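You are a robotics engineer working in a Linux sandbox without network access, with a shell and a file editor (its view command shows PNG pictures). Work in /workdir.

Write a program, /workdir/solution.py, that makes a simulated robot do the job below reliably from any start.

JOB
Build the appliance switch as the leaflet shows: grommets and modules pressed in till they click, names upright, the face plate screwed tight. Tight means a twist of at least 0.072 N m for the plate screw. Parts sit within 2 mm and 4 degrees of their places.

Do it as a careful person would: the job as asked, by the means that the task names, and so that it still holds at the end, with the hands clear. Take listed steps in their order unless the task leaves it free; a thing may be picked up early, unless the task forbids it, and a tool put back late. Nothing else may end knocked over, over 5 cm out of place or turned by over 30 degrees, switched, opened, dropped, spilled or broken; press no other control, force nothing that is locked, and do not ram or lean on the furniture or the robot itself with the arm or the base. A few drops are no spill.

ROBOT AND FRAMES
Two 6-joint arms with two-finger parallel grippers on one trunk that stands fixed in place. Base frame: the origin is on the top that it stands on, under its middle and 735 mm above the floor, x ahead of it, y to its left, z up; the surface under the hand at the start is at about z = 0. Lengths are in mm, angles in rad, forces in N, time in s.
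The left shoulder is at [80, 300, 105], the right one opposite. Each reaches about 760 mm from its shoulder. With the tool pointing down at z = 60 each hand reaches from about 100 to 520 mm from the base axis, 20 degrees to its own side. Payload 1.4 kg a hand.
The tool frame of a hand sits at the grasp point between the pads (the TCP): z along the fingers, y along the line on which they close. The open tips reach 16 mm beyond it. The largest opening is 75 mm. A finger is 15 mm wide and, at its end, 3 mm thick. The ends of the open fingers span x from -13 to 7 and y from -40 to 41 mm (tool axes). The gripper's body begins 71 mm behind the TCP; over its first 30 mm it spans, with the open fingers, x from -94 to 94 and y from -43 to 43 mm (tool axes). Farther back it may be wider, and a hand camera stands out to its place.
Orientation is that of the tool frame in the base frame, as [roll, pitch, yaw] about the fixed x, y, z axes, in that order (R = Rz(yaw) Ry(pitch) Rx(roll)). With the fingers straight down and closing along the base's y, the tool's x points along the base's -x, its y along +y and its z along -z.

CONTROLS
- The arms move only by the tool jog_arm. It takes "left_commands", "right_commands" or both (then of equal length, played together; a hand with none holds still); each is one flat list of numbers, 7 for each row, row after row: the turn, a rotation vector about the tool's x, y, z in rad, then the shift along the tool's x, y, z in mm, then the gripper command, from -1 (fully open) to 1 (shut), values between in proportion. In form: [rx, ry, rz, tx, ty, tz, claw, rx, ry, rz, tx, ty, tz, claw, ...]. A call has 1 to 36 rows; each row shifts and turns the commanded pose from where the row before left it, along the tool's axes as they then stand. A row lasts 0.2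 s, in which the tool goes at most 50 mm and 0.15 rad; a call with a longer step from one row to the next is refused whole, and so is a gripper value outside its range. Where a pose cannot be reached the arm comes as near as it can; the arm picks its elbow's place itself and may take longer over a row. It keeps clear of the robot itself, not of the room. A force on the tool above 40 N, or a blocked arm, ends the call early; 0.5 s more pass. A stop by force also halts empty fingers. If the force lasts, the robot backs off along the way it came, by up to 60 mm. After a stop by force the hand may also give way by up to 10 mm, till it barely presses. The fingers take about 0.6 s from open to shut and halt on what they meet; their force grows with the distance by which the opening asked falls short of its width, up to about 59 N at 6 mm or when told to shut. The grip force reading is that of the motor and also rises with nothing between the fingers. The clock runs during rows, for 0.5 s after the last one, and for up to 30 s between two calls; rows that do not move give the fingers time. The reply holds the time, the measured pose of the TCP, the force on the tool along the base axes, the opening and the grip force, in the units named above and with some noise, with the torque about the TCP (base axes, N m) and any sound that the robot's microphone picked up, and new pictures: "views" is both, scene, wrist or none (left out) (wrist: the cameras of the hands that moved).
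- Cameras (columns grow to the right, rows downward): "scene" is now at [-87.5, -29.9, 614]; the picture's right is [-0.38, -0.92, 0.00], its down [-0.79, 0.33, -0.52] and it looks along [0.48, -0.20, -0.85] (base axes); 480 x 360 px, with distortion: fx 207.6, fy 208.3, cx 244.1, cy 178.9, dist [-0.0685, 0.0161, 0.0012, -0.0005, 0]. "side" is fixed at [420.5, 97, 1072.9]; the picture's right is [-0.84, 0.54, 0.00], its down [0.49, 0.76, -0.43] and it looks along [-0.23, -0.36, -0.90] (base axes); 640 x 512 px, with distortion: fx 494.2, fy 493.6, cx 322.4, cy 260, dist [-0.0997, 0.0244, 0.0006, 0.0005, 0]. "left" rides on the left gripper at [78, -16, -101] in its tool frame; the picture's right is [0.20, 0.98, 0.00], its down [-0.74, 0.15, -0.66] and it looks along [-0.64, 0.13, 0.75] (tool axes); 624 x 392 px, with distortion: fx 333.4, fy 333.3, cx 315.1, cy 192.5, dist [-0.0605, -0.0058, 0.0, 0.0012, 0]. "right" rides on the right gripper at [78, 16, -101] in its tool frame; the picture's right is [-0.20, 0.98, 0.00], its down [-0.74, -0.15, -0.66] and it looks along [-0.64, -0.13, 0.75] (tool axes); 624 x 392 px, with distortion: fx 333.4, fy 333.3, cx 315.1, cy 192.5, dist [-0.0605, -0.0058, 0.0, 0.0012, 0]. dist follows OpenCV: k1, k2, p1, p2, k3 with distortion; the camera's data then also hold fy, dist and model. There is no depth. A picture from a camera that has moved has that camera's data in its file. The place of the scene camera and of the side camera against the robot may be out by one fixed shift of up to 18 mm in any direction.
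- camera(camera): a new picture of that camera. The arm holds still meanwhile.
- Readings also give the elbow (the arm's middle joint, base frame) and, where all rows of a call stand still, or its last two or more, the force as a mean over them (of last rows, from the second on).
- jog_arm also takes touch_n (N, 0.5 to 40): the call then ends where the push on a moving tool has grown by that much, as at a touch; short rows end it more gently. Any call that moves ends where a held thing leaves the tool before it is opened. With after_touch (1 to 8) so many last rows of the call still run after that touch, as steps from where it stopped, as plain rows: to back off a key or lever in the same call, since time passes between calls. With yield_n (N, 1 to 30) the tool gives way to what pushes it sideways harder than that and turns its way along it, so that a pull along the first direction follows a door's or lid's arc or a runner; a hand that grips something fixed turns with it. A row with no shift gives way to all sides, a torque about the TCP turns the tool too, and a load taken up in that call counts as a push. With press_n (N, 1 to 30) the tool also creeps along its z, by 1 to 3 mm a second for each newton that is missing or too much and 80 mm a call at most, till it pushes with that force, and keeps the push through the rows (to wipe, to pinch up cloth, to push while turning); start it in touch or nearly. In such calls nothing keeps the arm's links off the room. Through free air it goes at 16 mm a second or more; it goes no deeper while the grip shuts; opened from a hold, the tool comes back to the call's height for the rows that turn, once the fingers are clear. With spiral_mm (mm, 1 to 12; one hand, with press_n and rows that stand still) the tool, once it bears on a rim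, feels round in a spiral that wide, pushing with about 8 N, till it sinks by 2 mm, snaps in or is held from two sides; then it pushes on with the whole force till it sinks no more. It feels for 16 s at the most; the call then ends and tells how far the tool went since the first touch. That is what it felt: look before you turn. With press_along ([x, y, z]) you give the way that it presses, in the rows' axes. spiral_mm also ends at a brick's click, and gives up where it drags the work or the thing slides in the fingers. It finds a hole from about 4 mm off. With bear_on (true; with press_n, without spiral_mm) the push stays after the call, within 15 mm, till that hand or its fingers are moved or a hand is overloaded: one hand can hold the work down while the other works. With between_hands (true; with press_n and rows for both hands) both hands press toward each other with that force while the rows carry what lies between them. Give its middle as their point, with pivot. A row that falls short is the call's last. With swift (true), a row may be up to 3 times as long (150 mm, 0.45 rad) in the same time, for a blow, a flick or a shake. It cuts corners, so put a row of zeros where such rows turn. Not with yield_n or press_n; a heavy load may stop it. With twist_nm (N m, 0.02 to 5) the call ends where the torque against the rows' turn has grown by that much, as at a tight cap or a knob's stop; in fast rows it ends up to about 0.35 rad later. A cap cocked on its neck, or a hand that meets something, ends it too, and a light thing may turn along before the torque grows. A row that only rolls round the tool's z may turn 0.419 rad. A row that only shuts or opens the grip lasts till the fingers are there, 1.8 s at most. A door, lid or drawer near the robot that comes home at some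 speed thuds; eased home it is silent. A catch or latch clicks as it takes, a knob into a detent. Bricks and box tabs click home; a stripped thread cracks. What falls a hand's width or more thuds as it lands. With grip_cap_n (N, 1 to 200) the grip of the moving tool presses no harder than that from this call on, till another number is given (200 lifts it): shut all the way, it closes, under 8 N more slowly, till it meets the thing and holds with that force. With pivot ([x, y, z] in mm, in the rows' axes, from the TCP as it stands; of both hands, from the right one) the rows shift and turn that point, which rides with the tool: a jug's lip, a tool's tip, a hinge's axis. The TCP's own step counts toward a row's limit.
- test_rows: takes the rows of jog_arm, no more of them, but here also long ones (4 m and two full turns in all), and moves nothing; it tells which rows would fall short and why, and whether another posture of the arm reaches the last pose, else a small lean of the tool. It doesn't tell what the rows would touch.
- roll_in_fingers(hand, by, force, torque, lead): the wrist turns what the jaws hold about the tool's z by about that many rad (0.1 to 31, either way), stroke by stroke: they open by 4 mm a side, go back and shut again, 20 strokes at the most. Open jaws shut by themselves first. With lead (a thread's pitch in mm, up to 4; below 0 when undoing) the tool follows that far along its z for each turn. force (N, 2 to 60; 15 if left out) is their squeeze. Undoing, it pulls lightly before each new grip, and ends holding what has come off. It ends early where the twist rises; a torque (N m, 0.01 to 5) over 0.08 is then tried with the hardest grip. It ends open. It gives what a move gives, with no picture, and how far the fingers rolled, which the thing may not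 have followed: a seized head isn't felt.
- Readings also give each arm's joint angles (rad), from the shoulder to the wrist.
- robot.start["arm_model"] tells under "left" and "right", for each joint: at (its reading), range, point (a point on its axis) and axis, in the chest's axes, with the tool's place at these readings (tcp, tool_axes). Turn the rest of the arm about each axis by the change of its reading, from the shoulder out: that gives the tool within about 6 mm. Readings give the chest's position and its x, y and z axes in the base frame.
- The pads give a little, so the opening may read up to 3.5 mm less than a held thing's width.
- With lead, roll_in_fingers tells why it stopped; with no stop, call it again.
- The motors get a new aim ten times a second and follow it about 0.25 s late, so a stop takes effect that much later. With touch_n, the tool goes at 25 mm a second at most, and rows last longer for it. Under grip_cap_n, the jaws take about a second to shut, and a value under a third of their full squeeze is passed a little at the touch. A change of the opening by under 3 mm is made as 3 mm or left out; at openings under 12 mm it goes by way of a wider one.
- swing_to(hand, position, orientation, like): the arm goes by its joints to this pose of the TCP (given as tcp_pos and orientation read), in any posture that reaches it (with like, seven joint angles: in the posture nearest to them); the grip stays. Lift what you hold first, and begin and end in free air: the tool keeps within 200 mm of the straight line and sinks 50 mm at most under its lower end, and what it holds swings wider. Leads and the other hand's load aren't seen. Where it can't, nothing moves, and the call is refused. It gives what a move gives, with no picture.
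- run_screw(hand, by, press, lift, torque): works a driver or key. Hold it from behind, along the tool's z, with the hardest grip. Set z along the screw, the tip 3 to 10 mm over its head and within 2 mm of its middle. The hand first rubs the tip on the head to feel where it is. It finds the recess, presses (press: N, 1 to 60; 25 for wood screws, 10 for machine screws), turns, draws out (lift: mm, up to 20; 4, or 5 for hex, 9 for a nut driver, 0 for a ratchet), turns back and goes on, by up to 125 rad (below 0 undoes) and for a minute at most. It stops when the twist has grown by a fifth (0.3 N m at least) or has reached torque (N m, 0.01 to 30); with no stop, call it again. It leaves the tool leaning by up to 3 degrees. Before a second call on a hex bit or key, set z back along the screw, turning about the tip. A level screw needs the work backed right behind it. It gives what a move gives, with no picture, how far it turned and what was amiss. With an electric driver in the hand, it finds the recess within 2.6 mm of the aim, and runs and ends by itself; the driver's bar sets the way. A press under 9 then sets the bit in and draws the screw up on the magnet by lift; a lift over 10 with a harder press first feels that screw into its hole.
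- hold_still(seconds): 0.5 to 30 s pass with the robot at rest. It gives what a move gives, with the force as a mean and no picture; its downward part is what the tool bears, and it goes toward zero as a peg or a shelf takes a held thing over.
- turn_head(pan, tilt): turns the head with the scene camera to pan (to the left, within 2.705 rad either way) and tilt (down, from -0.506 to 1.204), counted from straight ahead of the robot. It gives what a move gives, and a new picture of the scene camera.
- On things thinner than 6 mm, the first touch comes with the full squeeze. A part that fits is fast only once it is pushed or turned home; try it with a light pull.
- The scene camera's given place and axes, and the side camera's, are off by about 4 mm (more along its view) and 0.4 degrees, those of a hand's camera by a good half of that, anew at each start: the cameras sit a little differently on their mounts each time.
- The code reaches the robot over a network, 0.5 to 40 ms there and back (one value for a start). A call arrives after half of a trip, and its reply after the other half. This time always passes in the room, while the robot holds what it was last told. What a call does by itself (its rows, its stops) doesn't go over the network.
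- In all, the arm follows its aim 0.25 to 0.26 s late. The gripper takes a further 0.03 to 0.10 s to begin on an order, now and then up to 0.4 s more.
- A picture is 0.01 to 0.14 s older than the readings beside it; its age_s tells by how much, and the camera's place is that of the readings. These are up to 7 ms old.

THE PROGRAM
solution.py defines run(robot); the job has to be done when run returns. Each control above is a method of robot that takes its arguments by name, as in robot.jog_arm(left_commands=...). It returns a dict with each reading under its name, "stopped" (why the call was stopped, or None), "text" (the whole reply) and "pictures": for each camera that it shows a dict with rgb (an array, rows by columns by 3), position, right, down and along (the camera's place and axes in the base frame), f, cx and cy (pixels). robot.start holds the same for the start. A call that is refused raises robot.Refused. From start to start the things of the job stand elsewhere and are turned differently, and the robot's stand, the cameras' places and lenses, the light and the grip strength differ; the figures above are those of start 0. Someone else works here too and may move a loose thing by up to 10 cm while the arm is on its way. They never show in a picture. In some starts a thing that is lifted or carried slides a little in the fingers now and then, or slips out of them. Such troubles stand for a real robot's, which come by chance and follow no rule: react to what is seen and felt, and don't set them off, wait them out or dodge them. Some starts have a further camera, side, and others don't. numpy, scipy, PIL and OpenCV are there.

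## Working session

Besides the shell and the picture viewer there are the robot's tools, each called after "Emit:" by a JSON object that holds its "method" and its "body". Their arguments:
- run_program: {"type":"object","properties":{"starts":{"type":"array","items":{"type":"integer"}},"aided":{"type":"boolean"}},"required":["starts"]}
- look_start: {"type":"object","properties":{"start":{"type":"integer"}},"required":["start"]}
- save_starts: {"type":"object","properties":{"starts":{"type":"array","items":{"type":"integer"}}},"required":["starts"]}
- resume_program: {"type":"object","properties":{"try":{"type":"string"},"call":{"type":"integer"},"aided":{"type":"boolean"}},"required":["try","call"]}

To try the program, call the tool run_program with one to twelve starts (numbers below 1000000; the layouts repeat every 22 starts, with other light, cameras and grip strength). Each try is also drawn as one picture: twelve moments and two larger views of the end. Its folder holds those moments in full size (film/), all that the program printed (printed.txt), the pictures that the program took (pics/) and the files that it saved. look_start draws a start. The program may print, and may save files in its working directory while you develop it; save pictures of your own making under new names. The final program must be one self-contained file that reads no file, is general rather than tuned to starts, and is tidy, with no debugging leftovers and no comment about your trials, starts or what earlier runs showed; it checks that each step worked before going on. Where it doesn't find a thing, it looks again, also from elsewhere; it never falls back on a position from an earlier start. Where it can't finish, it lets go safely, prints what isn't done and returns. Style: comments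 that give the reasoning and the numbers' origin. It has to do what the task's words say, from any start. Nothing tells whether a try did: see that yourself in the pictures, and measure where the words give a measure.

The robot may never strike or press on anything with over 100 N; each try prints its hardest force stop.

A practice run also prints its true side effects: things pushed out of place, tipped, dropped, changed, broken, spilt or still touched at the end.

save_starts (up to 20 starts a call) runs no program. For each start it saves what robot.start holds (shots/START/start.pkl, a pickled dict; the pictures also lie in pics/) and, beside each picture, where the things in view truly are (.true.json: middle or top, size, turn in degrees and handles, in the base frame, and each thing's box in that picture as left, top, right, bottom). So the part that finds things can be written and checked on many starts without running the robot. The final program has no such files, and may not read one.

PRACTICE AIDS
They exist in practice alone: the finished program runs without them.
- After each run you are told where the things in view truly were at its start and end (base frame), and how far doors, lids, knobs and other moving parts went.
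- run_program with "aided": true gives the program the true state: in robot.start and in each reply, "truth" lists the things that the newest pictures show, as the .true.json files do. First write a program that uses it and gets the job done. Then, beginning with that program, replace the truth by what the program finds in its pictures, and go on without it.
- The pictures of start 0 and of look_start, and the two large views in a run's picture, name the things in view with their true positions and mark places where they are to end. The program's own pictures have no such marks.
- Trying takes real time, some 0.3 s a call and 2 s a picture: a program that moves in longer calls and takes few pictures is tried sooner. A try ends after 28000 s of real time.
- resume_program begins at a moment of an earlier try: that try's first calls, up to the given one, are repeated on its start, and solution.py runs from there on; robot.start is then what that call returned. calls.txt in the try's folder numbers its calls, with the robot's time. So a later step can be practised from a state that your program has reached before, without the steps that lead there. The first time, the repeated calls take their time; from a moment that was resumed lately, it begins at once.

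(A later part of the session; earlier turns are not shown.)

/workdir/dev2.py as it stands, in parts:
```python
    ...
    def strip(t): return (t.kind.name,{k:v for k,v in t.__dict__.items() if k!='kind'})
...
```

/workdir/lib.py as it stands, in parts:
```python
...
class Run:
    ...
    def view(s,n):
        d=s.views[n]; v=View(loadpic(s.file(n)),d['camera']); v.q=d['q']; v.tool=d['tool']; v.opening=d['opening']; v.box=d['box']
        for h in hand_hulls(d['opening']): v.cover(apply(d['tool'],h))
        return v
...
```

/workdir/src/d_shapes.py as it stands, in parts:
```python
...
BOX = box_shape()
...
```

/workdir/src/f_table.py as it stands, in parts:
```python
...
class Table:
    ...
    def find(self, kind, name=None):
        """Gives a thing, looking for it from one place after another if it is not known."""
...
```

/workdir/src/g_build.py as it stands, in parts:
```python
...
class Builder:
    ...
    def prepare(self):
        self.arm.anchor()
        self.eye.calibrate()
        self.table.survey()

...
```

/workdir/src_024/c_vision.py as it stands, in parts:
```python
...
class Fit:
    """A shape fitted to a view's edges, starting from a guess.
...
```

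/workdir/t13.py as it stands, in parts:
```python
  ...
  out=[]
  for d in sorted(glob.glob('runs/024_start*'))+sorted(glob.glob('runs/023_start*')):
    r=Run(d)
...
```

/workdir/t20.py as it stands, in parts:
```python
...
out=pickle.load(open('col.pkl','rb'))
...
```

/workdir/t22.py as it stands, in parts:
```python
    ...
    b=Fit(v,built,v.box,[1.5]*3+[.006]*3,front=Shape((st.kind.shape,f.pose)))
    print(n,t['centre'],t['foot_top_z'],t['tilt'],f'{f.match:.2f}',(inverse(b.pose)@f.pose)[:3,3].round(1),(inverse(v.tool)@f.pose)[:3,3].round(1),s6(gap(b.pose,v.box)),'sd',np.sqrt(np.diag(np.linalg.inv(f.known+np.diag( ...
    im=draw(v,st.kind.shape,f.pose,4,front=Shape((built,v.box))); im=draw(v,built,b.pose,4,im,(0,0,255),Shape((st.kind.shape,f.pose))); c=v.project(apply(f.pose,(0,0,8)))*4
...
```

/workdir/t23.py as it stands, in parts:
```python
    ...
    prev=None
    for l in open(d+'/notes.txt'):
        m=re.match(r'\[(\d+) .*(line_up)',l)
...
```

View /workdir/v/a.png

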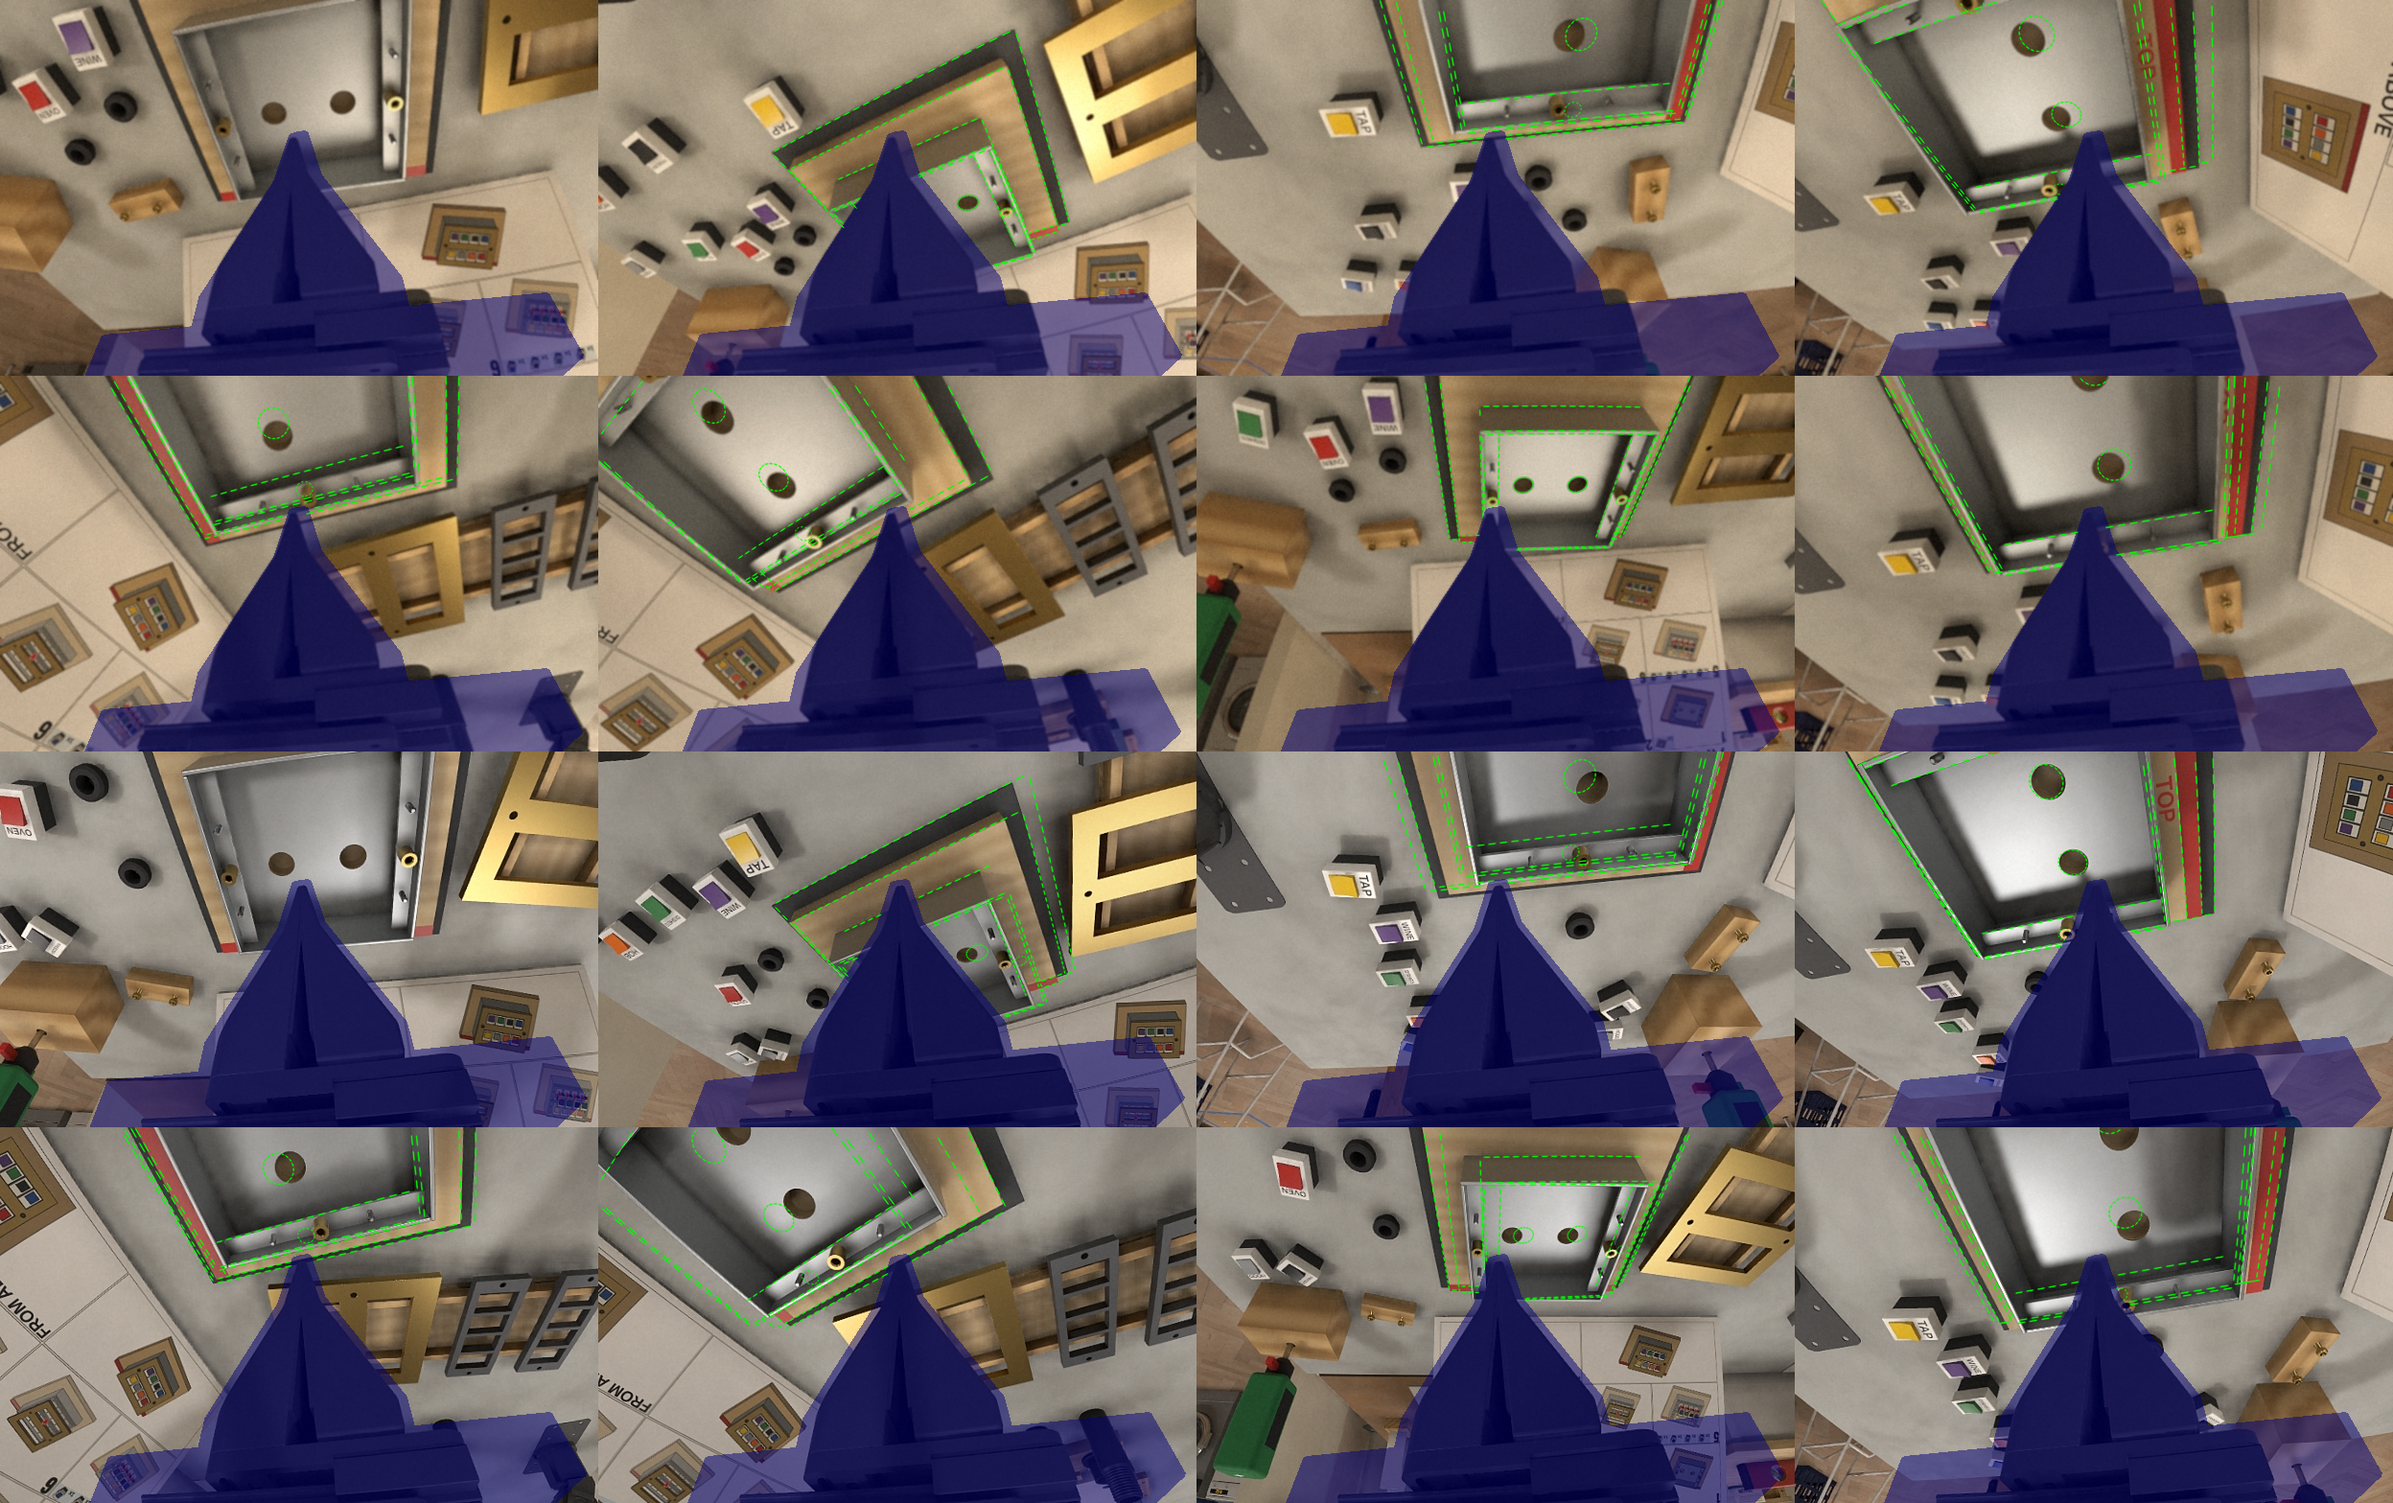

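```bash
cd /workdir && cat > t31.py <<'E'
from t13 import *
# matches of the calibration fits as they were
for d in sorted(glob.glob('runs/028_start*'))+sorted(glob.glob('runs/024_start*'))+sorted(glob.glob('runs/023_start*')):
    r=Run(d); out=[]
    for n in range(1,8):
        v=r.view(n); f=Fit(v,BOX,v.box,[5]*3+[.03]*3,(12,8,6,4,3,2)); out.append(f'{f.match:.2f}')
    l=[x for x in open(d+'/notes.txt') if 'calibrate' in x]
    print(d[5:],*out,l[0][l[0].find('off'):].strip() if l else '')
E
python3 t31.py
```

```text
028_start33 0.96 0.94 0.92 0.92 0.95 0.96 0.98 off [ -0.    -5.76   7.54 -19.2   23.65  48.39] box [ 358.  -296.1    0.     0.     0.    -6.6] mount [ 0.2 -0.2 -0.3 -2.2 -5.9  0.8] 9
028_start34 0.41 0.96 0.97 0.99 0.97 0.92 0.97 off [ 0.   -6.61 17.92 23.74 10.29 88.82] box [ 346.3 -291.7    0.     0.     0.    -0.5] mount [-1.6 -0.4 -1.7  2.4 -1.6  8.7] 8
028_start36 0.99 0.94 0.98 0.99 0.99 0.97 0.94 off [  0.    -8.01  22.31  30.89  -4.21 -38.37] box [ 342.6 -295.3    0.     0.     0.    -1.8] mount [-1.2  0.2 -0.9  1.5 -0.7  1.2] 9
028_start37 0.88 0.54 0.44 0.69 0.51 0.93 0.48 
028_start38 0.99 0.96 0.98 1.00 0.96 0.97 0.92 off [  0.    -2.71   7.15   2.62 -15.37   5.88] box [ 352.8 -292.4    0.     0.     0.     7.4] mount [-0.8  2.2 -2.2  1.2 -2.   2.4] 9
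028_start39 0.55 0.55 0.75 0.60 0.51 0.52 0.44 
028_start40 0.95 0.96 0.98 0.95 0.97 0.98 0.90 off [  0.    -3.08  -1.78 -81.21 -13.13  29.58] box [ 375.2 -293.2    0.     0.     0.     8.9] mount [ 1.6  1.4  1.  -1.2  4.5  4.4] 9
028_start41 0.98 0.94 0.98 0.99 1.00 0.96 0.95 off [  0.    -7.27  16.5   13.66 -19.81  -8.72] box [ 348.2 -292.2    0.     0.     0.    11.9] mount [ 1.   0.3 -4.6  1.8 -0.8  4.8] 9
028_start42 0.61 0.58 0.96 0.57 0.41 0.87 0.91 off [ 0.   -0.29  3.58  4.5  22.57 44.61] box [ 353.1 -295.1    0.     0.     0.    12. ] mount [-0.6  1.3 -1.  -1.4 -3.  -0.3] 6
028_start43 0.97 0.94 1.00 0.97 0.99 0.98 0.93 off [  0.    -4.55  11.55  12.76  18.31 -35.64] box [ 349.9 -298.4    0.     0.     0.    -4.6] mount [-0.1  2.5  2.   2.1 -3.6  4.1] 9
028_start46 0.98 0.99 0.98 0.97 0.93 0.93 0.97 off [ -0.    -4.03  17.02  40.86 -10.88  26.7 ] box [ 342.3 -291.6    0.     0.     0.     2.6] mount [-0.8  0.3 -1.3 -0.5  1.3  1.6] 9
028_start47 0.95 0.98 0.99 0.96 0.96 0.97 0.94 off [  0.    -4.86  20.59  52.51 -23.39 -48.09] box [ 337.8 -293.3    0.     0.     0.     9. ] mount [ 1.4  1.7  0.6 -2.3 -0.7  4.7] 9
024_start11 0.96 0.96 0.95 0.98 0.99 0.98 0.94 off [  0.    -6.28   9.3  -20.81  22.9   45.91] box [ 358.  -295.9    0.     0.     0.    -5.2] mount [ 0.3  0.4  3.1  0.6 -0.4  3.7] 9
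024_start12 0.44 0.60 0.71 0.72 0.99 0.96 0.93 off [-0.   -8.55 20.28 28.67  1.03 78.12] box [ 344.9 -290.3    0.     0.     0.     5.8] mount [ 2.9  1.4 -4.2 -3.8 -4.6  1.4] 8
024_start13 0.41 0.93 0.98 0.99 0.99 0.96 0.98 off [ 0.   -1.14  5.66 -3.72 -4.57 80.34] box [ 354.7 -290.5    0.     0.     0.     3.7] mount [-0.6 -1.5 -4.  -1.1 -1.6  4.8] 8
024_start14 0.94 0.98 0.95 0.97 0.99 0.95 0.95 off [  0.   -10.83  24.17  31.56  -3.61 -36.92] box [ 342.2 -295.5    0.     0.     0.    -2.8] mount [ 3.   1.2 -1.5  3.9 -1.5  2.2] 9
024_start15 0.94 0.95 0.95 0.96 0.96 0.95 0.96 off [  0.    -6.66  16.43  18.31  -5.15 -43.27] box [ 347.2 -295.8    0.     0.     0.     7.9] mount [ 0.8  2.5  3.6  1.  -2.5  7.3] 9
024_start16 0.99 0.97 0.95 0.97 0.95 0.95 0.98 off [ -0.    -2.77   5.35   3.42 -14.7    6.38] box [ 353.2 -292.5    0.     0.     0.     7.9] mount [-1.3 -1.8 -3.8 -1.4 -4.   4. ] 9
024_start17 0.47 0.51 0.74 0.98 0.96 0.91 0.97 off [ -0.    -0.63  11.32  29.51  13.32 -83.54] box [ 345.9 -299.7    0.     0.     0.     2.9] mount [-0.8  2.9  0.7 -5.4 -0.7  5.8] 7
024_start18 0.96 0.97 0.93 0.99 0.98 0.98 0.97 off [  0.    -2.88  -4.33 -78.99 -14.52  27.67] box [ 375.2 -293.     0.     0.     0.     9.2] mount [ 1.5  2.  -2.   1.7  1.7  4.8] 9
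023_start0 0.95 0.93 0.97 1.00 0.96 0.96 0.97 
023_start1 0.96 0.92 0.93 0.99 1.00 0.95 0.96 
023_start10 0.96 0.96 0.98 0.99 0.97 0.97 0.97 
023_start2 0.98 0.96 0.96 0.99 1.00 0.98 0.93 
023_start3 0.94 0.94 0.91 0.97 0.99 0.98 0.94 
023_start4 1.00 0.98 0.91 0.94 0.97 0.96 0.94 
023_start5 0.94 0.93 0.96 0.96 0.98 0.99 0.90 
023_start6 0.96 0.94 0.94 0.99 0.93 0.91 0.96 
023_start7 0.98 0.98 0.98 1.00 1.00 0.98 0.95 
023_start8 0.98 0.92 0.98 1.00 0.98 0.96 0.98 
023_start9 0.98 0.96 0.95 0.95 0.95 0.97 0.95 
```

```bash
cd /workdir && cat > t32.py <<'E'
from t13 import *
for d in sorted(glob.glob('runs/028_start*'))+sorted(glob.glob('runs/024_start*'))+sorted(glob.glob('runs/023_start*')):
    r=Run(d); last={}; tcp=None; T=0; ev=[]
    for i,(n,k,rep) in enumerate(r.log):
        if 'right_tcp_pos' in rep: tcp=np.array(rep['right_tcp_pos']); T=rep['time']; op=rep['right_opening']
        t=rep.get('truth') or []; t=t['things'] if isinstance(t,dict) else t
        for x in t:
            if 'centre' not in x: continue
            c=np.array(x['centre']); nm=x['name']
            if nm in last:
                c0,i0,T0,y0=last[nm]
                if np.linalg.norm(c-c0)>4 and abs(c[2]-c0[2])<3 and (c[2]<30 or 'box' in nm) and 'grommet' not in nm or ('grommet' in nm and 4<np.linalg.norm(c-c0)<120 and c[2]<10 and c0[2]<10):
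                    ev.append(f"   {nm} {c0}->{c} yaw {y0}->{x.get('yaw')} calls {i0}-{i} t {T0:.0f}-{T:.0f} tcp {tcp}")
            last[nm]=(c,i,T,x.get('yaw'))
    print(d, len(r.log)); print('\n'.join(ev[:6]))
E
python3 t32.py
```

```text
runs/028_start33 283
   grid yoke [187. -98.  22.]->[265. -99.  22.] yaw -90.0->-90.0 calls 0-0 t 1-1 tcp [ 190.7 -629.4  116.7]
   cable grommet [ 352. -447.    8.]->[ 392. -528.    8.] yaw -85.0->-83.0 calls 0-0 t 1-1 tcp [ 190.7 -629.4  116.7]
   grid yoke [265. -99.  22.]->[187. -98.  22.] yaw -90.0->-90.0 calls 0-1 t 1-1 tcp [ 190.7 -629.4  116.7]
   grid yoke [187. -98.  22.]->[265. -99.  22.] yaw -90.0->-90.0 calls 1-1 t 1-1 tcp [ 190.7 -629.4  116.7]
   cable grommet [ 392. -528.    8.]->[ 352. -447.    8.] yaw -83.0->-85.0 calls 0-1 t 1-1 tcp [ 190.7 -629.4  116.7]
   cable grommet [ 352. -447.    8.]->[ 392. -528.    8.] yaw -85.0->-83.0 calls 1-1 t 1-1 tcp [ 190.7 -629.4  116.7]
runs/028_start34 541
   grid yoke [228. -92.  22.]->[306. -90.  22.] yaw -89.0->-89.0 calls 0-0 t 1-1 tcp [ 188.2 -629.2  116.5]
   cable grommet [ 398. -465.    8.]->[ 395. -511.    8.] yaw -94.0->-94.0 calls 0-0 t 1-1 tcp [ 188.2 -629.2  116.5]
   grid yoke [306. -90.  22.]->[228. -92.  22.] yaw -89.0->-89.0 calls 0-1 t 1-1 tcp [ 188.2 -629.2  116.5]
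   grid yoke [228. -92.  22.]->[306. -90.  22.] yaw -89.0->-89.0 calls 1-1 t 1-1 tcp [ 188.2 -629.2  116.5]
   cable grommet [ 395. -511.    8.]->[ 398. -465.    8.] yaw -94.0->-94.0 calls 0-1 t 1-1 tcp [ 188.2 -629.2  116.5]
   cable grommet [ 398. -465.    8.]->[ 395. -511.    8.] yaw -94.0->-94.0 calls 1-1 t 1-1 tcp [ 188.2 -629.2  116.5]
runs/028_start36 493
   grid yoke [105. -62.  22.]->[182. -73.  22.] yaw -98.0->-98.0 calls 0-0 t 1-1 tcp [ 187.4 -628.2  117.4]
   cable grommet [ 390. -455.    8.]->[ 364. -508.    8.] yaw -90.0->-81.0 calls 0-0 t 1-1 tcp [ 187.4 -628.2  117.4]
   grid yoke [182. -73.  22.]->[105. -62.  22.] yaw -98.0->-98.0 calls 0-1 t 1-1 tcp [ 187.4 -628.2  117.4]
   grid yoke [105. -62.  22.]->[182. -73.  22.] yaw -98.0->-98.0 calls 1-1 t 1-1 tcp [ 187.4 -628.2  117.4]
   cable grommet [ 364. -508.    8.]->[ 390. -455.    8.] yaw -81.0->-90.0 calls 0-1 t 1-1 tcp [ 187.4 -628.2  117.4]
   cable grommet [ 390. -455.    8.]->[ 364. -508.    8.] yaw -90.0->-81.0 calls 1-1 t 1-1 tcp [ 187.4 -628.2  117.4]
runs/028_start37 22
   grid yoke [ 111. -110.   22.]->[ 188. -102.   22.] yaw -84.0->-84.0 calls 0-0 t 1-1 tcp [ 187.5 -629.3  117.8]
   cable grommet [ 343. -452.    8.]->[ 378. -515.    8.] yaw -102.0->-57.0 calls 0-0 t 1-1 tcp [ 187.5 -629.3  117.8]
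   grid yoke [ 188. -102.   22.]->[ 111. -110.   22.] yaw -84.0->-84.0 calls 0-1 t 1-1 tcp [ 187.5 -629.3  117.8]
   grid yoke [ 111. -110.   22.]->[ 188. -102.   22.] yaw -84.0->-84.0 calls 1-1 t 1-1 tcp [ 187.5 -629.3  117.8]
   cable grommet [ 378. -515.    8.]->[ 343. -452.    8.] yaw -57.0->-102.0 calls 0-1 t 1-1 tcp [ 187.5 -629.3  117.8]
   cable grommet [ 343. -452.    8.]->[ 378. -515.    8.] yaw -102.0->-57.0 calls 1-1 t 1-1 tcp [ 187.5 -629.3  117.8]
runs/028_start38 890
   grid yoke [179. -84.  22.]->[257. -87.  22.] yaw -92.0->-92.0 calls 0-0 t 1-1 tcp [ 189.7 -629.9  117.8]
   cable grommet [ 386. -453.    8.]->[ 390. -513.    8.] yaw -100.0->-90.0 calls 0-0 t 1-1 tcp [ 189.7 -629.9  117.8]
   grid yoke [257. -87.  22.]->[179. -84.  22.] yaw -92.0->-92.0 calls 0-1 t 1-1 tcp [ 189.7 -629.9  117.8]
   grid yoke [179. -84.  22.]->[257. -87.  22.] yaw -92.0->-92.0 calls 1-1 t 1-1 tcp [ 189.7 -629.9  117.8]
   cable grommet [ 390. -513.    8.]->[ 386. -453.    8.] yaw -90.0->-100.0 calls 0-1 t 1-1 tcp [ 189.7 -629.9  117.8]
   cable grommet [ 386. -453.    8.]->[ 390. -513.    8.] yaw -100.0->-90.0 calls 1-1 t 1-1 tcp [ 189.7 -629.9  117.8]
runs/028_start39 22
   grid yoke [152. -59.  22.]->[229. -72.  22.] yaw -100.0->-100.0 calls 0-0 t 1-1 tcp [ 188.6 -628.1  118.8]
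   cable grommet [ 290. -454.    8.]->[ 366. -451.    8.] yaw -89.0->-103.0 calls 0-0 t 1-1 tcp [ 188.6 -628.1  118.8]
   grid yoke [229. -72.  22.]->[152. -59.  22.] yaw -100.0->-100.0 calls 0-1 t 1-1 tcp [ 188.6 -628.1  118.8]
   grid yoke [152. -59.  22.]->[229. -72.  22.] yaw -100.0->-100.0 calls 1-1 t 1-1 tcp [ 188.6 -628.1  118.8]
   cable grommet [ 366. -451.    8.]->[ 290. -454.    8.] yaw -103.0->-89.0 calls 0-1 t 1-1 tcp [ 188.6 -628.1  118.8]
   cable grommet [ 290. -454.    8.]->[ 366. -451.    8.] yaw -89.0->-103.0 calls 1-1 t 1-1 tcp [ 188.6 -628.1  118.8]
runs/028_start40 1059
   grid yoke [191. -99.  22.]->[ 269. -100.   22.] yaw -91.0->-91.0 calls 0-0 t 1-1 tcp [ 160.2 -538.9  120.7]
   cable grommet [ 385. -457.    8.]->[ 399. -515.    8.] yaw -93.0->-61.0 calls 0-0 t 1-1 tcp [ 160.2 -538.9  120.7]
   grid yoke [ 269. -100.   22.]->[191. -99.  22.] yaw -91.0->-91.0 calls 0-1 t 1-1 tcp [ 160.2 -538.9  120.7]
   grid yoke [191. -99.  22.]->[ 269. -100.   22.] yaw -91.0->-91.0 calls 1-1 t 1-1 tcp [ 160.2 -538.9  120.7]
   cable grommet [ 399. -515.    8.]->[ 385. -457.    8.] yaw -61.0->-93.0 calls 0-1 t 1-1 tcp [ 160.2 -538.9  120.7]
   cable grommet [ 385. -457.    8.]->[ 399. -515.    8.] yaw -93.0->-61.0 calls 1-1 t 1-1 tcp [ 160.2 -538.9  120.7]
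runs/028_start41 868
   grid yoke [ 182. -102.   22.]->[ 260. -102.   22.] yaw -90.0->-90.0 calls 0-0 t 1-1 tcp [ 188.9 -629.5  117.9]
   cable grommet [ 354. -448.    8.]->[ 384. -521.    8.] yaw -115.0->-107.0 calls 0-0 t 1-1 tcp [ 188.9 -629.5  117.9]
   grid yoke [ 260. -102.   22.]->[ 182. -102.   22.] yaw -90.0->-90.0 calls 0-1 t 1-1 tcp [ 188.9 -629.5  117.9]
   grid yoke [ 182. -102.   22.]->[ 260. -102.   22.] yaw -90.0->-90.0 calls 1-1 t 1-1 tcp [ 188.9 -629.5  117.9]
   cable grommet [ 384. -521.    8.]->[ 354. -448.    8.] yaw -107.0->-115.0 calls 0-1 t 1-1 tcp [ 188.9 -629.5  117.9]
   cable grommet [ 354. -448.    8.]->[ 384. -521.    8.] yaw -115.0->-107.0 calls 1-1 t 1-1 tcp [ 188.9 -629.5  117.9]
runs/028_start42 648
   grid yoke [175. -88.  22.]->[253. -89.  22.] yaw -90.0->-90.0 calls 0-0 t 1-1 tcp [  85.3 -642.5  125.4]
   cable grommet [ 429. -449.    8.]->[ 425. -506.    8.] yaw -112.0->-115.0 calls 0-0 t 1-1 tcp [  85.3 -642.5  125.4]
   grid yoke [253. -89.  22.]->[175. -88.  22.] yaw -90.0->-90.0 calls 0-1 t 1-1 tcp [  85.3 -642.5  125.4]
   grid yoke [175. -88.  22.]->[253. -89.  22.] yaw -90.0->-90.0 calls 1-1 t 1-1 tcp [  85.3 -642.5  125.4]
   cable grommet [ 425. -506.    8.]->[ 429. -449.    8.] yaw -115.0->-112.0 calls 0-1 t 1-1 tcp [  85.3 -642.5  125.4]
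   cable grommet [ 429. -449.    8.]->[ 425. -506.    8.] yaw -112.0->-115.0 calls 1-1 t 1-1 tcp [  85.3 -642.5  125.4]
runs/028_start43 517
   grid yoke [128. -94.  22.]->[206. -90.  22.] yaw -87.0->-87.0 calls 0-0 t 1-1 tcp [ 188.9 -628.8  118.1]
   cable grommet [ 415. -440.    8.]->[ 420. -524.    8.] yaw -94.0->-67.0 calls 0-0 t 1-1 tcp [ 188.9 -628.8  118.1]
   grid yoke [206. -90.  22.]->[128. -94.  22.] yaw -87.0->-87.0 calls 0-1 t 1-1 tcp [ 188.9 -628.8  118.1]
   grid yoke [128. -94.  22.]->[206. -90.  22.] yaw -87.0->-87.0 calls 1-1 t 1-1 tcp [ 188.9 -628.8  118.1]
   cable grommet [ 420. -524.    8.]->[ 415. -440.    8.] yaw -67.0->-94.0 calls 0-1 t 1-1 tcp [ 188.9 -628.8  118.1]
   cable grommet [ 415. -440.    8.]->[ 420. -524.    8.] yaw -94.0->-67.0 calls 1-1 t 1-1 tcp [ 188.9 -628.8  118.1]
runs/028_start46 583
   grid yoke [231. -61.  22.]->[309. -68.  22.] yaw -95.0->-95.0 calls 0-0 t 1-1 tcp [ 189.3 -628.8  117.4]
   cable grommet [ 355. -454.    8.]->[ 367. -529.    8.] yaw -118.0->-89.0 calls 0-0 t 1-1 tcp [ 189.3 -628.8  117.4]
   grid yoke [309. -68.  22.]->[231. -61.  22.] yaw -95.0->-95.0 calls 0-1 t 1-1 tcp [ 189.3 -628.8  117.4]
   grid yoke [231. -61.  22.]->[309. -68.  22.] yaw -95.0->-95.0 calls 1-1 t 1-1 tcp [ 189.3 -628.8  117.4]
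   cable grommet [ 367. -529.    8.]->[ 355. -454.    8.] yaw -89.0->-118.0 calls 0-1 t 1-1 tcp [ 189.3 -628.8  117.4]
   cable grommet [ 355. -454.    8.]->[ 367. -529.    8.] yaw -118.0->-89.0 calls 1-1 t 1-1 tcp [ 189.3 -628.8  117.4]
runs/028_start47 553
   grid yoke [191. -59.  22.]->[269. -62.  22.] yaw -93.0->-93.0 calls 0-0 t 1-1 tcp [ 188.7 -628.1  118.3]
   cable grommet [ 372. -468.    8.]->[ 320. -558.    8.] yaw -104.0->-120.0 calls 0-0 t 1-1 tcp [ 188.7 -628.1  118.3]
   grid yoke [269. -62.  22.]->[191. -59.  22.] yaw -93.0->-93.0 calls 0-1 t 1-1 tcp [ 188.7 -628.1  118.3]
   grid yoke [191. -59.  22.]->[269. -62.  22.] yaw -93.0->-93.0 calls 1-1 t 1-1 tcp [ 188.7 -628.1  118.3]
   cable grommet [ 320. -558.    8.]->[ 372. -468.    8.] yaw -120.0->-104.0 calls 0-1 t 1-1 tcp [ 188.7 -628.1  118.3]
   cable grommet [ 372. -468.    8.]->[ 320. -558.    8.] yaw -104.0->-120.0 calls 1-1 t 1-1 tcp [ 188.7 -628.1  118.3]
runs/024_start11 431
   grid yoke [187. -98.  22.]->[265. -99.  22.] yaw -90.0->-90.0 calls 0-0 t 1-1 tcp [ 190.6 -629.9  116.7]
   cable grommet [ 352. -447.    8.]->[ 392. -528.    8.] yaw -85.0->-83.0 calls 0-0 t 1-1 tcp [ 190.6 -629.9  116.7]
   grid yoke [265. -99.  22.]->[187. -98.  22.] yaw -90.0->-90.0 calls 0-1 t 1-1 tcp [ 190.6 -629.9  116.7]
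   grid yoke [187. -98.  22.]->[265. -99.  22.] yaw -90.0->-90.0 calls 1-1 t 1-1 tcp [ 190.6 -629.9  116.7]
   cable grommet [ 392. -528.    8.]->[ 352. -447.    8.] yaw -83.0->-85.0 calls 0-1 t 1-1 tcp [ 190.6 -629.9  116.7]
   cable grommet [ 352. -447.    8.]->[ 392. -528.    8.] yaw -85.0->-83.0 calls 1-1 t 1-1 tcp [ 190.6 -629.9  116.7]
runs/024_start12 552
   grid yoke [228. -92.  22.]->[306. -90.  22.] yaw -89.0->-89.0 calls 0-0 t 1-1 tcp [ 188.1 -629.1  116.5]
   cable grommet [ 398. -465.    8.]->[ 395. -511.    8.] yaw -94.0->-94.0 calls 0-0 t 1-1 tcp [ 188.1 -629.1  116.5]
   grid yoke [306. -90.  22.]->[228. -92.  22.] yaw -89.0->-89.0 calls 0-1 t 1-1 tcp [ 188.1 -629.1  116.5]
   grid yoke [228. -92.  22.]->[306. -90.  22.] yaw -89.0->-89.0 calls 1-1 t 1-1 tcp [ 188.1 -629.1  116.5]
   cable grommet [ 395. -511.    8.]->[ 398. -465.    8.] yaw -94.0->-94.0 calls 0-1 t 1-1 tcp [ 188.1 -629.1  116.5]
   cable grommet [ 398. -465.    8.]->[ 395. -511.    8.] yaw -94.0->-94.0 calls 1-1 t 1-1 tcp [ 188.1 -629.1  116.5]
runs/024_start13 977
   grid yoke [162. -90.  22.]->[240. -86.  22.] yaw -87.0->-87.0 calls 0-0 t 1-1 tcp [ 189.4 -630.8  117.9]
   cable grommet [ 340. -466.    8.]->[ 435. -510.    8.] yaw -124.0->-122.0 calls 0-0 t 1-1 tcp [ 189.4 -630.8  117.9]
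   grid yoke [240. -86.  22.]->[162. -90.  22.] yaw -87.0->-87.0 calls 0-1 t 1-1 tcp [ 189.4 -630.8  117.9]
   grid yoke [162. -90.  22.]->[240. -86.  22.] yaw -87.0->-87.0 calls 1-1 t 1-1 tcp [ 189.4 -630.8  117.9]
   cable grommet [ 435. -510.    8.]->[ 340. -466.    8.] yaw -122.0->-124.0 calls 0-1 t 1-1 tcp [ 189.4 -630.8  117.9]
   cable grommet [ 340. -466.    8.]->[ 435. -510.    8.] yaw -124.0->-122.0 calls 1-1 t 1-1 tcp [ 189.4 -630.8  117.9]
runs/024_start14 436
   grid yoke [105. -62.  22.]->[182. -73.  22.] yaw -98.0->-98.0 calls 0-0 t 1-1 tcp [ 187.4 -628.5  117.4]
   cable grommet [ 390. -455.    8.]->[ 364. -508.    8.] yaw -90.0->-81.0 calls 0-0 t 1-1 tcp [ 187.4 -628.5  117.4]
   grid yoke [182. -73.  22.]->[105. -62.  22.] yaw -98.0->-98.0 calls 0-1 t 1-1 tcp [ 187.4 -628.5  117.4]
   grid yoke [105. -62.  22.]->[182. -73.  22.] yaw -98.0->-98.0 calls 1-1 t 1-1 tcp [ 187.4 -628.5  117.4]
   cable grommet [ 364. -508.    8.]->[ 390. -455.    8.] yaw -81.0->-90.0 calls 0-1 t 1-1 tcp [ 187.4 -628.5  117.4]
   cable grommet [ 390. -455.    8.]->[ 364. -508.    8.] yaw -90.0->-81.0 calls 1-1 t 1-1 tcp [ 187.4 -628.5  117.4]
runs/024_start15 659
   grid yoke [ 111. -110.   22.]->[ 188. -102.   22.] yaw -84.0->-84.0 calls 0-0 t 1-1 tcp [ 187.7 -629.3  117.9]
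   cable grommet [ 343. -452.    8.]->[ 378. -515.    8.] yaw -102.0->-57.0 calls 0-0 t 1-1 tcp [ 187.7 -629.3  117.9]
   grid yoke [ 188. -102.   22.]->[ 111. -110.   22.] yaw -84.0->-84.0 calls 0-1 t 1-1 tcp [ 187.7 -629.3  117.9]
   grid yoke [ 111. -110.   22.]->[ 188. -102.   22.] yaw -84.0->-84.0 calls 1-1 t 1-1 tcp [ 187.7 -629.3  117.9]
   cable grommet [ 378. -515.    8.]->[ 343. -452.    8.] yaw -57.0->-102.0 calls 0-1 t 1-1 tcp [ 187.7 -629.3  117.9]
   cable grommet [ 343. -452.    8.]->[ 378. -515.    8.] yaw -102.0->-57.0 calls 1-1 t 1-1 tcp [ 187.7 -629.3  117.9]
runs/024_start16 447
   grid yoke [179. -84.  22.]->[257. -87.  22.] yaw -92.0->-92.0 calls 0-0 t 1-1 tcp [ 189.8 -629.8  117.6]
   cable grommet [ 386. -453.    8.]->[ 390. -513.    8.] yaw -100.0->-90.0 calls 0-0 t 1-1 tcp [ 189.8 -629.8  117.6]
   grid yoke [257. -87.  22.]->[179. -84.  22.] yaw -92.0->-92.0 calls 0-1 t 1-1 tcp [ 189.8 -629.8  117.6]
   grid yoke [179. -84.  22.]->[257. -87.  22.] yaw -92.0->-92.0 calls 1-1 t 1-1 tcp [ 189.8 -629.8  117.6]
   cable grommet [ 390. -513.    8.]->[ 386. -453.    8.] yaw -90.0->-100.0 calls 0-1 t 1-1 tcp [ 189.8 -629.8  117.6]
   cable grommet [ 386. -453.    8.]->[ 390. -513.    8.] yaw -100.0->-90.0 calls 1-1 t 1-1 tcp [ 189.8 -629.8  117.6]
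runs/024_start17 222
   grid yoke [152. -59.  22.]->[229. -72.  22.] yaw -100.0->-100.0 calls 0-0 t 1-1 tcp [ 188.3 -628.   118.5]
   cable grommet [ 290. -454.    8.]->[ 366. -451.    8.] yaw -89.0->-103.0 calls 0-0 t 1-1 tcp [ 188.3 -628.   118.5]
   grid yoke [229. -72.  22.]->[152. -59.  22.] yaw -100.0->-100.0 calls 0-1 t 1-1 tcp [ 188.3 -628.   118.5]
   grid yoke [152. -59.  22.]->[229. -72.  22.] yaw -100.0->-100.0 calls 1-1 t 1-1 tcp [ 188.3 -628.   118.5]
   cable grommet [ 366. -451.    8.]->[ 290. -454.    8.] yaw -103.0->-89.0 calls 0-1 t 1-1 tcp [ 188.3 -628.   118.5]
   cable grommet [ 290. -454.    8.]->[ 366. -451.    8.] yaw -89.0->-103.0 calls 1-1 t 1-1 tcp [ 188.3 -628.   118.5]
runs/024_start18 225
   grid yoke [191. -99.  22.]->[ 269. -100.   22.] yaw -91.0->-91.0 calls 0-0 t 1-1 tcp [ 160.4 -538.9  120.7]
   cable grommet [ 385. -457.    8.]->[ 399. -515.    8.] yaw -93.0->-61.0 calls 0-0 t 1-1 tcp [ 160.4 -538.9  120.7]
   grid yoke [ 269. -100.   22.]->[191. -99.  22.] yaw -91.0->-91.0 calls 0-1 t 1-1 tcp [ 160.4 -538.9  120.7]
   grid yoke [191. -99.  22.]->[ 269. -100.   22.] yaw -91.0->-91.0 calls 1-1 t 1-1 tcp [ 160.4 -538.9  120.7]
   cable grommet [ 399. -515.    8.]->[ 385. -457.    8.] yaw -61.0->-93.0 calls 0-1 t 1-1 tcp [ 160.4 -538.9  120.7]
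   cable grommet [ 385. -457.    8.]->[ 399. -515.    8.] yaw -93.0->-61.0 calls 1-1 t 1-1 tcp [ 160.4 -538.9  120.7]
runs/023_start0 39

runs/023_start1 39

runs/023_start10 39

runs/023_start2 39

runs/023_start3 39

runs/023_start4 39

runs/023_start5 39

runs/023_start6 39

runs/023_start7 39

runs/023_start8 39

runs/023_start9 39
```

```bash
cd /workdir && cat > t32.py <<'E'
from t13 import *
for d in sorted(glob.glob(sys.argv[1])):
    r=Run(d); last={}; tcp=None; T=0; ev=[]
    for i,(n,k,rep) in enumerate(r.log):
        if 'right_tcp_pos' in rep: tcp=np.array(rep['right_tcp_pos']); T=rep['time']
        t=rep.get('truth') or []; t=t['things'] if isinstance(t,dict) else t
        for x in t:
            if 'centre' not in x or any(w in x['name'] for w in('yoke','grommet','plate screw')): continue
            c=np.array(x['centre']); nm=x['name']
            if nm in last:
                c0,i0,T0,y0=last[nm]
                if np.linalg.norm(c-c0)>2.5 and abs(c[2]-c0[2])<3 and (c[2]<30 or 'module' not in nm and 'face' not in nm):
                    ev.append(f"   {nm[:14]} {c0}->{c} yaw {y0}->{x.get('yaw')} calls {i0}-{i} t {T0:.0f}-{T:.0f} tcp {tcp.round()}")
            last[nm]=(c,i,T,x.get('yaw'))
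    print(d, len(r.log)); 
    if ev: print('\n'.join(ev[:4]))
E
python3 t32.py 'runs/02[48]_start*' | cut -c1-150
```

```text
runs/024_start11 431
runs/024_start12 552
runs/024_start13 977
   screw block [ 495. -486.   10.]->[ 499. -486.   10.] yaw -76.0->-67.0 calls 567-568 t 927-929 tcp [ 486. -465.   51.]
runs/024_start14 436
   leg socket [356. 243.  28.]->[264. 245.  28.] yaw -90.0->-90.0 calls 197-198 t 332-338 tcp [246. 170.  87.]
   leg socket [264. 245.  28.]->[356. 243.  28.] yaw -90.0->-90.0 calls 202-203 t 342-349 tcp [ 355. -465.  113.]
runs/024_start15 659
runs/024_start16 447
   boiling tap sw [ 186. -401.   17.]->[ 168. -311.   17.] yaw -68.0->-70.0 calls 191-192 t 318-326 tcp [ 182. -407.   95.]
runs/024_start17 222
   oven switch mo [ 297. -510.   17.]->[ 240. -516.   17.] yaw -106.0->-106.0 calls 74-75 t 128-133 tcp [ 294. -464.   74.]
   oven switch mo [ 239. -516.   17.]->[ 225. -518.   17.] yaw -106.0->-104.0 calls 76-77 t 133-134 tcp [ 294. -465.   42.]
runs/024_start18 225
runs/028_start33 283
   wine cooler sw [ 272. -445.   17.]->[ 268. -456.   17.] yaw -82.0->-105.0 calls 273-274 t 414-420 tcp [ 392. -584.   64.]
   hood switch mo [ 391. -590.   19.]->[ 390. -594.   17.] yaw -103.0->-103.0 calls 276-277 t 422-423 tcp [ 392. -583.   39.]
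runs/028_start34 541
runs/028_start36 493
   oven switch mo [ 311. -504.   17.]->[ 313. -505.   19.] yaw -98.0->-99.0 calls 105-106 t 176-177 tcp [ 346. -509.   45.]
   oven switch mo [ 316. -505.   21.]->[ 324. -508.   19.] yaw -98.0->-101.0 calls 109-110 t 181-183 tcp [ 362. -516.   27.]
   switch back bo [ 355. -295.   31.]->[ 356. -290.   31.] yaw -90.0->-89.0 calls 79-130 t 140-206 tcp [ 367. -337.   87.]
runs/028_start37 22
runs/028_start38 890
runs/028_start39 22
runs/028_start40 1059
   boiling tap sw [ 160. -353.   17.]->[ 171. -356.   18.] yaw -103.0->-102.0 calls 322-323 t 315-316 tcp [ 175. -345.   42.]
   switch back bo [ 355. -295.   31.]->[ 365. -294.   31.] yaw -90.0->-92.0 calls 998-999 t 1522-1524 tcp [ 375. -240.  102.]
runs/028_start41 868
   fridge switch  [ 197. -620.   17.]->[ 194. -620.   18.] yaw -92.0->-92.0 calls 440-441 t 683-684 tcp [ 189. -628.   42.]
runs/028_start42 648
runs/028_start43 517
runs/028_start46 583
runs/028_start47 553
   boiling tap sw [ 196. -400.   17.]->[ 112. -418.   17.] yaw -58.0->-54.0 calls 172-173 t 273-281 tcp [ 190. -417.   84.]
   fridge switch  [ 254. -661.   17.]->[ 251. -662.   17.] yaw -87.0->-87.0 calls 459-460 t 668-669 tcp [ 243. -680.   43.]
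```

```bash
cd /workdir && sed -n 17,75p runs/028_start36/notes.txt | cut -c1-175; sed -n 2,17p runs/028_start36/notes.txt | cut -c1-100
```

```text
      yoke [170. -72.  20.] 171 m0.99 
[44 v19 90s] == left grommet call 44
[44 v19 90s]   plan_grasp [ 376. -457.   -1.] yaw -30 z [ 0. -0. -1.] aside 0 open 40 room 8.5
[46 v20 98s]   confirm grommet 0.87/1.0 [ 0.5 -0.1  0.5 -5.5 -3.1 -0. ] 
[46 v20 98s]   plan_grasp [ 376. -459.   -0.] yaw -30 z [ 0. -0. -1.] aside 0 open 40 room 8.9
[48 v21 100s]   confirm grommet 0.84/1.0 [-0.5  0.5  0.8 -0.4  1.1 -0. ] 
[55 v22 106s]   confirm grommet 0.87/1.0 [-0.5 -0.3  1.  -4.3 -3.1  0. ] 
[58 v23 107s]   confirm grommet 0.92/1.0 [ 0.2  0.1  0.1 -3.6 -1.6 -0. ] 
[59 v23 108s]   shut_on 24.40 50.90 held [-0.7 -0.  24.4] off 0.15
[61 v24 110s]   see_held 0.91 n1 [ 0.  -0.1  0.4 -2.6  6.3 -0. ] 24.40
[61 v24 110s]   pick done
[63 v25 115s]   see_held 0.95 n1 [ 0.  -0.  -0.1 -2.4 -0.  -0. ] 24.40
[63 v25 115s]   see_box [0.93, 0.93] [-0.3  0.2 -0.3  4.8 -1.7 -0.3]
[66 v26 120s]   see_held 0.88 n1 [-0.   0.2  0.3  4.  -0.2 -0. ] 24.40
[66 v26 120s]   see_box [0.93, 0.93] [-0.4 -0.1  0.3  5.2 -1.8 -1.3]
[70 v27 129s]   see_held 0.88 n1 [-0.  -0.1 -0.1 -1.1  0.8  0. ] 24.40
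[70 v27 129s]   see_box [0.92, 0.92] [-0.3  0.2  0.4  4.9 -2.2 -1.2]
[70 v27 129s]   line_up [  2.7  -0.3   8.1  -4.5 -31.5   0.1] shift [0. 0.]
[72 v28 131s]   see_held 0.90 n1 [ 0.   0.   0.1 -0.1 -0.7 -0. ] 24.40
[72 v28 131s]   see_box [0.9, 0.91] [-0.9 -0.4  0.1  5.8  0.4 -1.8]
[72 v28 131s]   see_entry [-0.4 -0.  -3.2 -3.   6.3  0. ]
[77 v28 136s]   press [ 0.2  0.9  0.7 -1.9 -2.   0.5] snap F 16.10
[80 v28 140s]   insert done
[80 v28 140s]   sits True
[80 v28 140s] == right grommet call 80
[80 v28 140s]   plan_grasp [ 350. -512.    1.] yaw -60 z [ 0. -0. -1.] aside 0 open 40 room 8.0
[82 v29 144s]   confirm grommet 0.95/1.0 [-0.5 -1.9 -0.1 -1.8  6.5  0. ] 
[82 v29 144s]   plan_grasp [ 348. -512.    0.] yaw -60 z [ 0. -0. -1.] aside 0 open 40 room 8.2
[84 v30 146s]   confirm grommet 0.93/1.0 [-1.8  0.3 -1.3 -2.8  6.9 -0. ] 
[85 v30 149s]   !! send stopped in row 9 (right hand): the arm was blocked (forearm on something outside); the commanded pose is now the measured one
[88 v30 152s]   plan_grasp [ 346. -512.   -1.] yaw -60 z [ 0. -0. -1.] aside 0 open 40 room 7.2
[90 v31 155s]   confirm grommet 0.95/1.0 [ 1.7  0.   0.1 -2.5  7.  -0. ] 
[90 v31 155s]   plan_grasp [ 348. -512.   -1.] yaw -60 z [ 0. -0. -1.] aside 0 open 40 room 8.0
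[92 v32 157s]   confirm grommet 0.93/1.0 [-1.   0.7 -1.1 -4.5  7.9 -0. ] 
[93 v32 159s]   !! send stopped in row 8 (right hand): the arm was blocked (forearm on something outside); the commanded pose is now the measured one
[96 v32 162s]   plan_grasp [ 347. -511.   -2.] yaw -60 z [ 0. -0. -1.] aside 0 open 40 room 7.1
[98 v33 165s]   confirm grommet 0.88/1.0 [-0.2 -0.6  1.2  0.   4.5  0. ] 
[98 v33 165s]   plan_grasp [ 347. -512.   -1.] yaw -60 z [ 0. -0. -1.] aside 0 open 40 room 8.3
[100 v34 167s]   confirm grommet 0.91/1.0 [-1.3 -0.7 -1.2 -2.9 10.3  0. ] 
[101 v34 170s]   !! send stopped in row 8 (right hand): the arm was blocked (forearm on something outside); the commanded pose is now the measured one
[104 v34 173s]   plan_grasp [ 345. -512.   -2.] yaw -60 z [ 0. -0. -1.] aside 0 open 40 room 7.1
[106 v35 176s]   confirm grommet 0.89/0.8 [ 0.3  1.2  4.   0.8 -1.6  0. ] 
[106 v35 176s]   plan_grasp [ 349. -511.    2.] yaw -60 z [ 0. -0. -1.] aside 0 open 40 room 8.8
[108 v36 177s]   confirm grommet 0.88/0.9 [ 1.3  0.7 -1.2 -0.8 -1.2 -0. ] 
[115 v37 186s]   confirm grommet 0.95/1.0 [-1.4 -1.3 -2.  -5.7  3.8 -0. ] 
[121 v38 191s]   confirm grommet 0.93/1.0 [-0.6 -0.6 -0.5 -4.8  1.6  0. ] 
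[127 v39 195s]   confirm grommet 0.91/1.0 [ 0.1  0.1 -0.9 -5.8  2.7 -0. ] 
[128 v39 196s]   shut_on 24.00 50.80 held [ 2.5 -0.  26. ] off -8.04
[130 v40 198s]   see_held 0.89 n1 [-0.1 -1.3  0.2 -2.5 16.5  0. ] 24.00
[130 v40 198s]   pick done
[133 v41 208s]   see_held 0.87 n1 [-0.  -0.1 -0.4 24.3  0.7 -0. ] 24.00
[133 v41 208s]   see_box [0.55, 0.57] [ 0.5  1.7 -0.6  3.4  4.5  6. ]
[133 v41 208s]   see_entry [ -5.2  -4.2  -0.3 -47.6  66.4  -2.5]
[142 v42 230s]   see_held 0.84 n1 [-0.   0.1  0.   9.4  0.7 -0. ] 23.80
[142 v42 230s]   see_box [0.56, 0.56] [ 0.2  1.9 -0.7 -9.7  2.2  9.9]
[142 v42 230s]   see_entry [ -0.4  -1.7  -0.9   7.2   7.6 -11. ]
[150 v43 249s]   see_held 0.88 n1 [-0.1  0.1 -0.2 15.5  0.1  0. ] 23.80
[150 v43 249s]   see_box [0.63, 0.58] [ 0.3  1.4 -0.7 -5.4  6.   6.9]
[150 v43 249s]   see_entry [  1.7   1.1  -1.2 -13.4  -5.3   1.3]
[44 v19 90s]   survey 
      screw block [ 427. -504.   -0.] 14 m0.98  
      driver's stand [ 414. -626.    3.] 16 m1.00  
      grommet [ 376. -457.   -1.] -0 m0.94  
      grommet [ 349. -512.    1.] 0 m0.96  
      module [ 297. -508.    1.] -8 m1.00 oven 0.06 n4 
      module [ 232. -471.    1.] -9 m0.97 freezer 0.04 n3 
      module [ 316. -448.    1.] 2 m0.98 wine 0.09 n2 
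      module [ 148. -527.    2.] 23 m0.98 hob 0.04 n4 
      module [ 133. -624.    4.] 33 m1.00 fridge 0.03 n4 
      module [ 309. -636.    4.] 20 m0.98 hood 0.05 n3 
      module [ 173. -402.    0.] -9 m0.95 dishes 0.06 n2 
      module [ 158. -333.    0.] 6 m0.96 tap 0.06 n1 
      yoke [ 92. -60.  22.] 172 m0.99  
      face plate [296. -90.  20.] 171 m0.96  
      yoke [170. -72.  20.] 171 m0.99 
```

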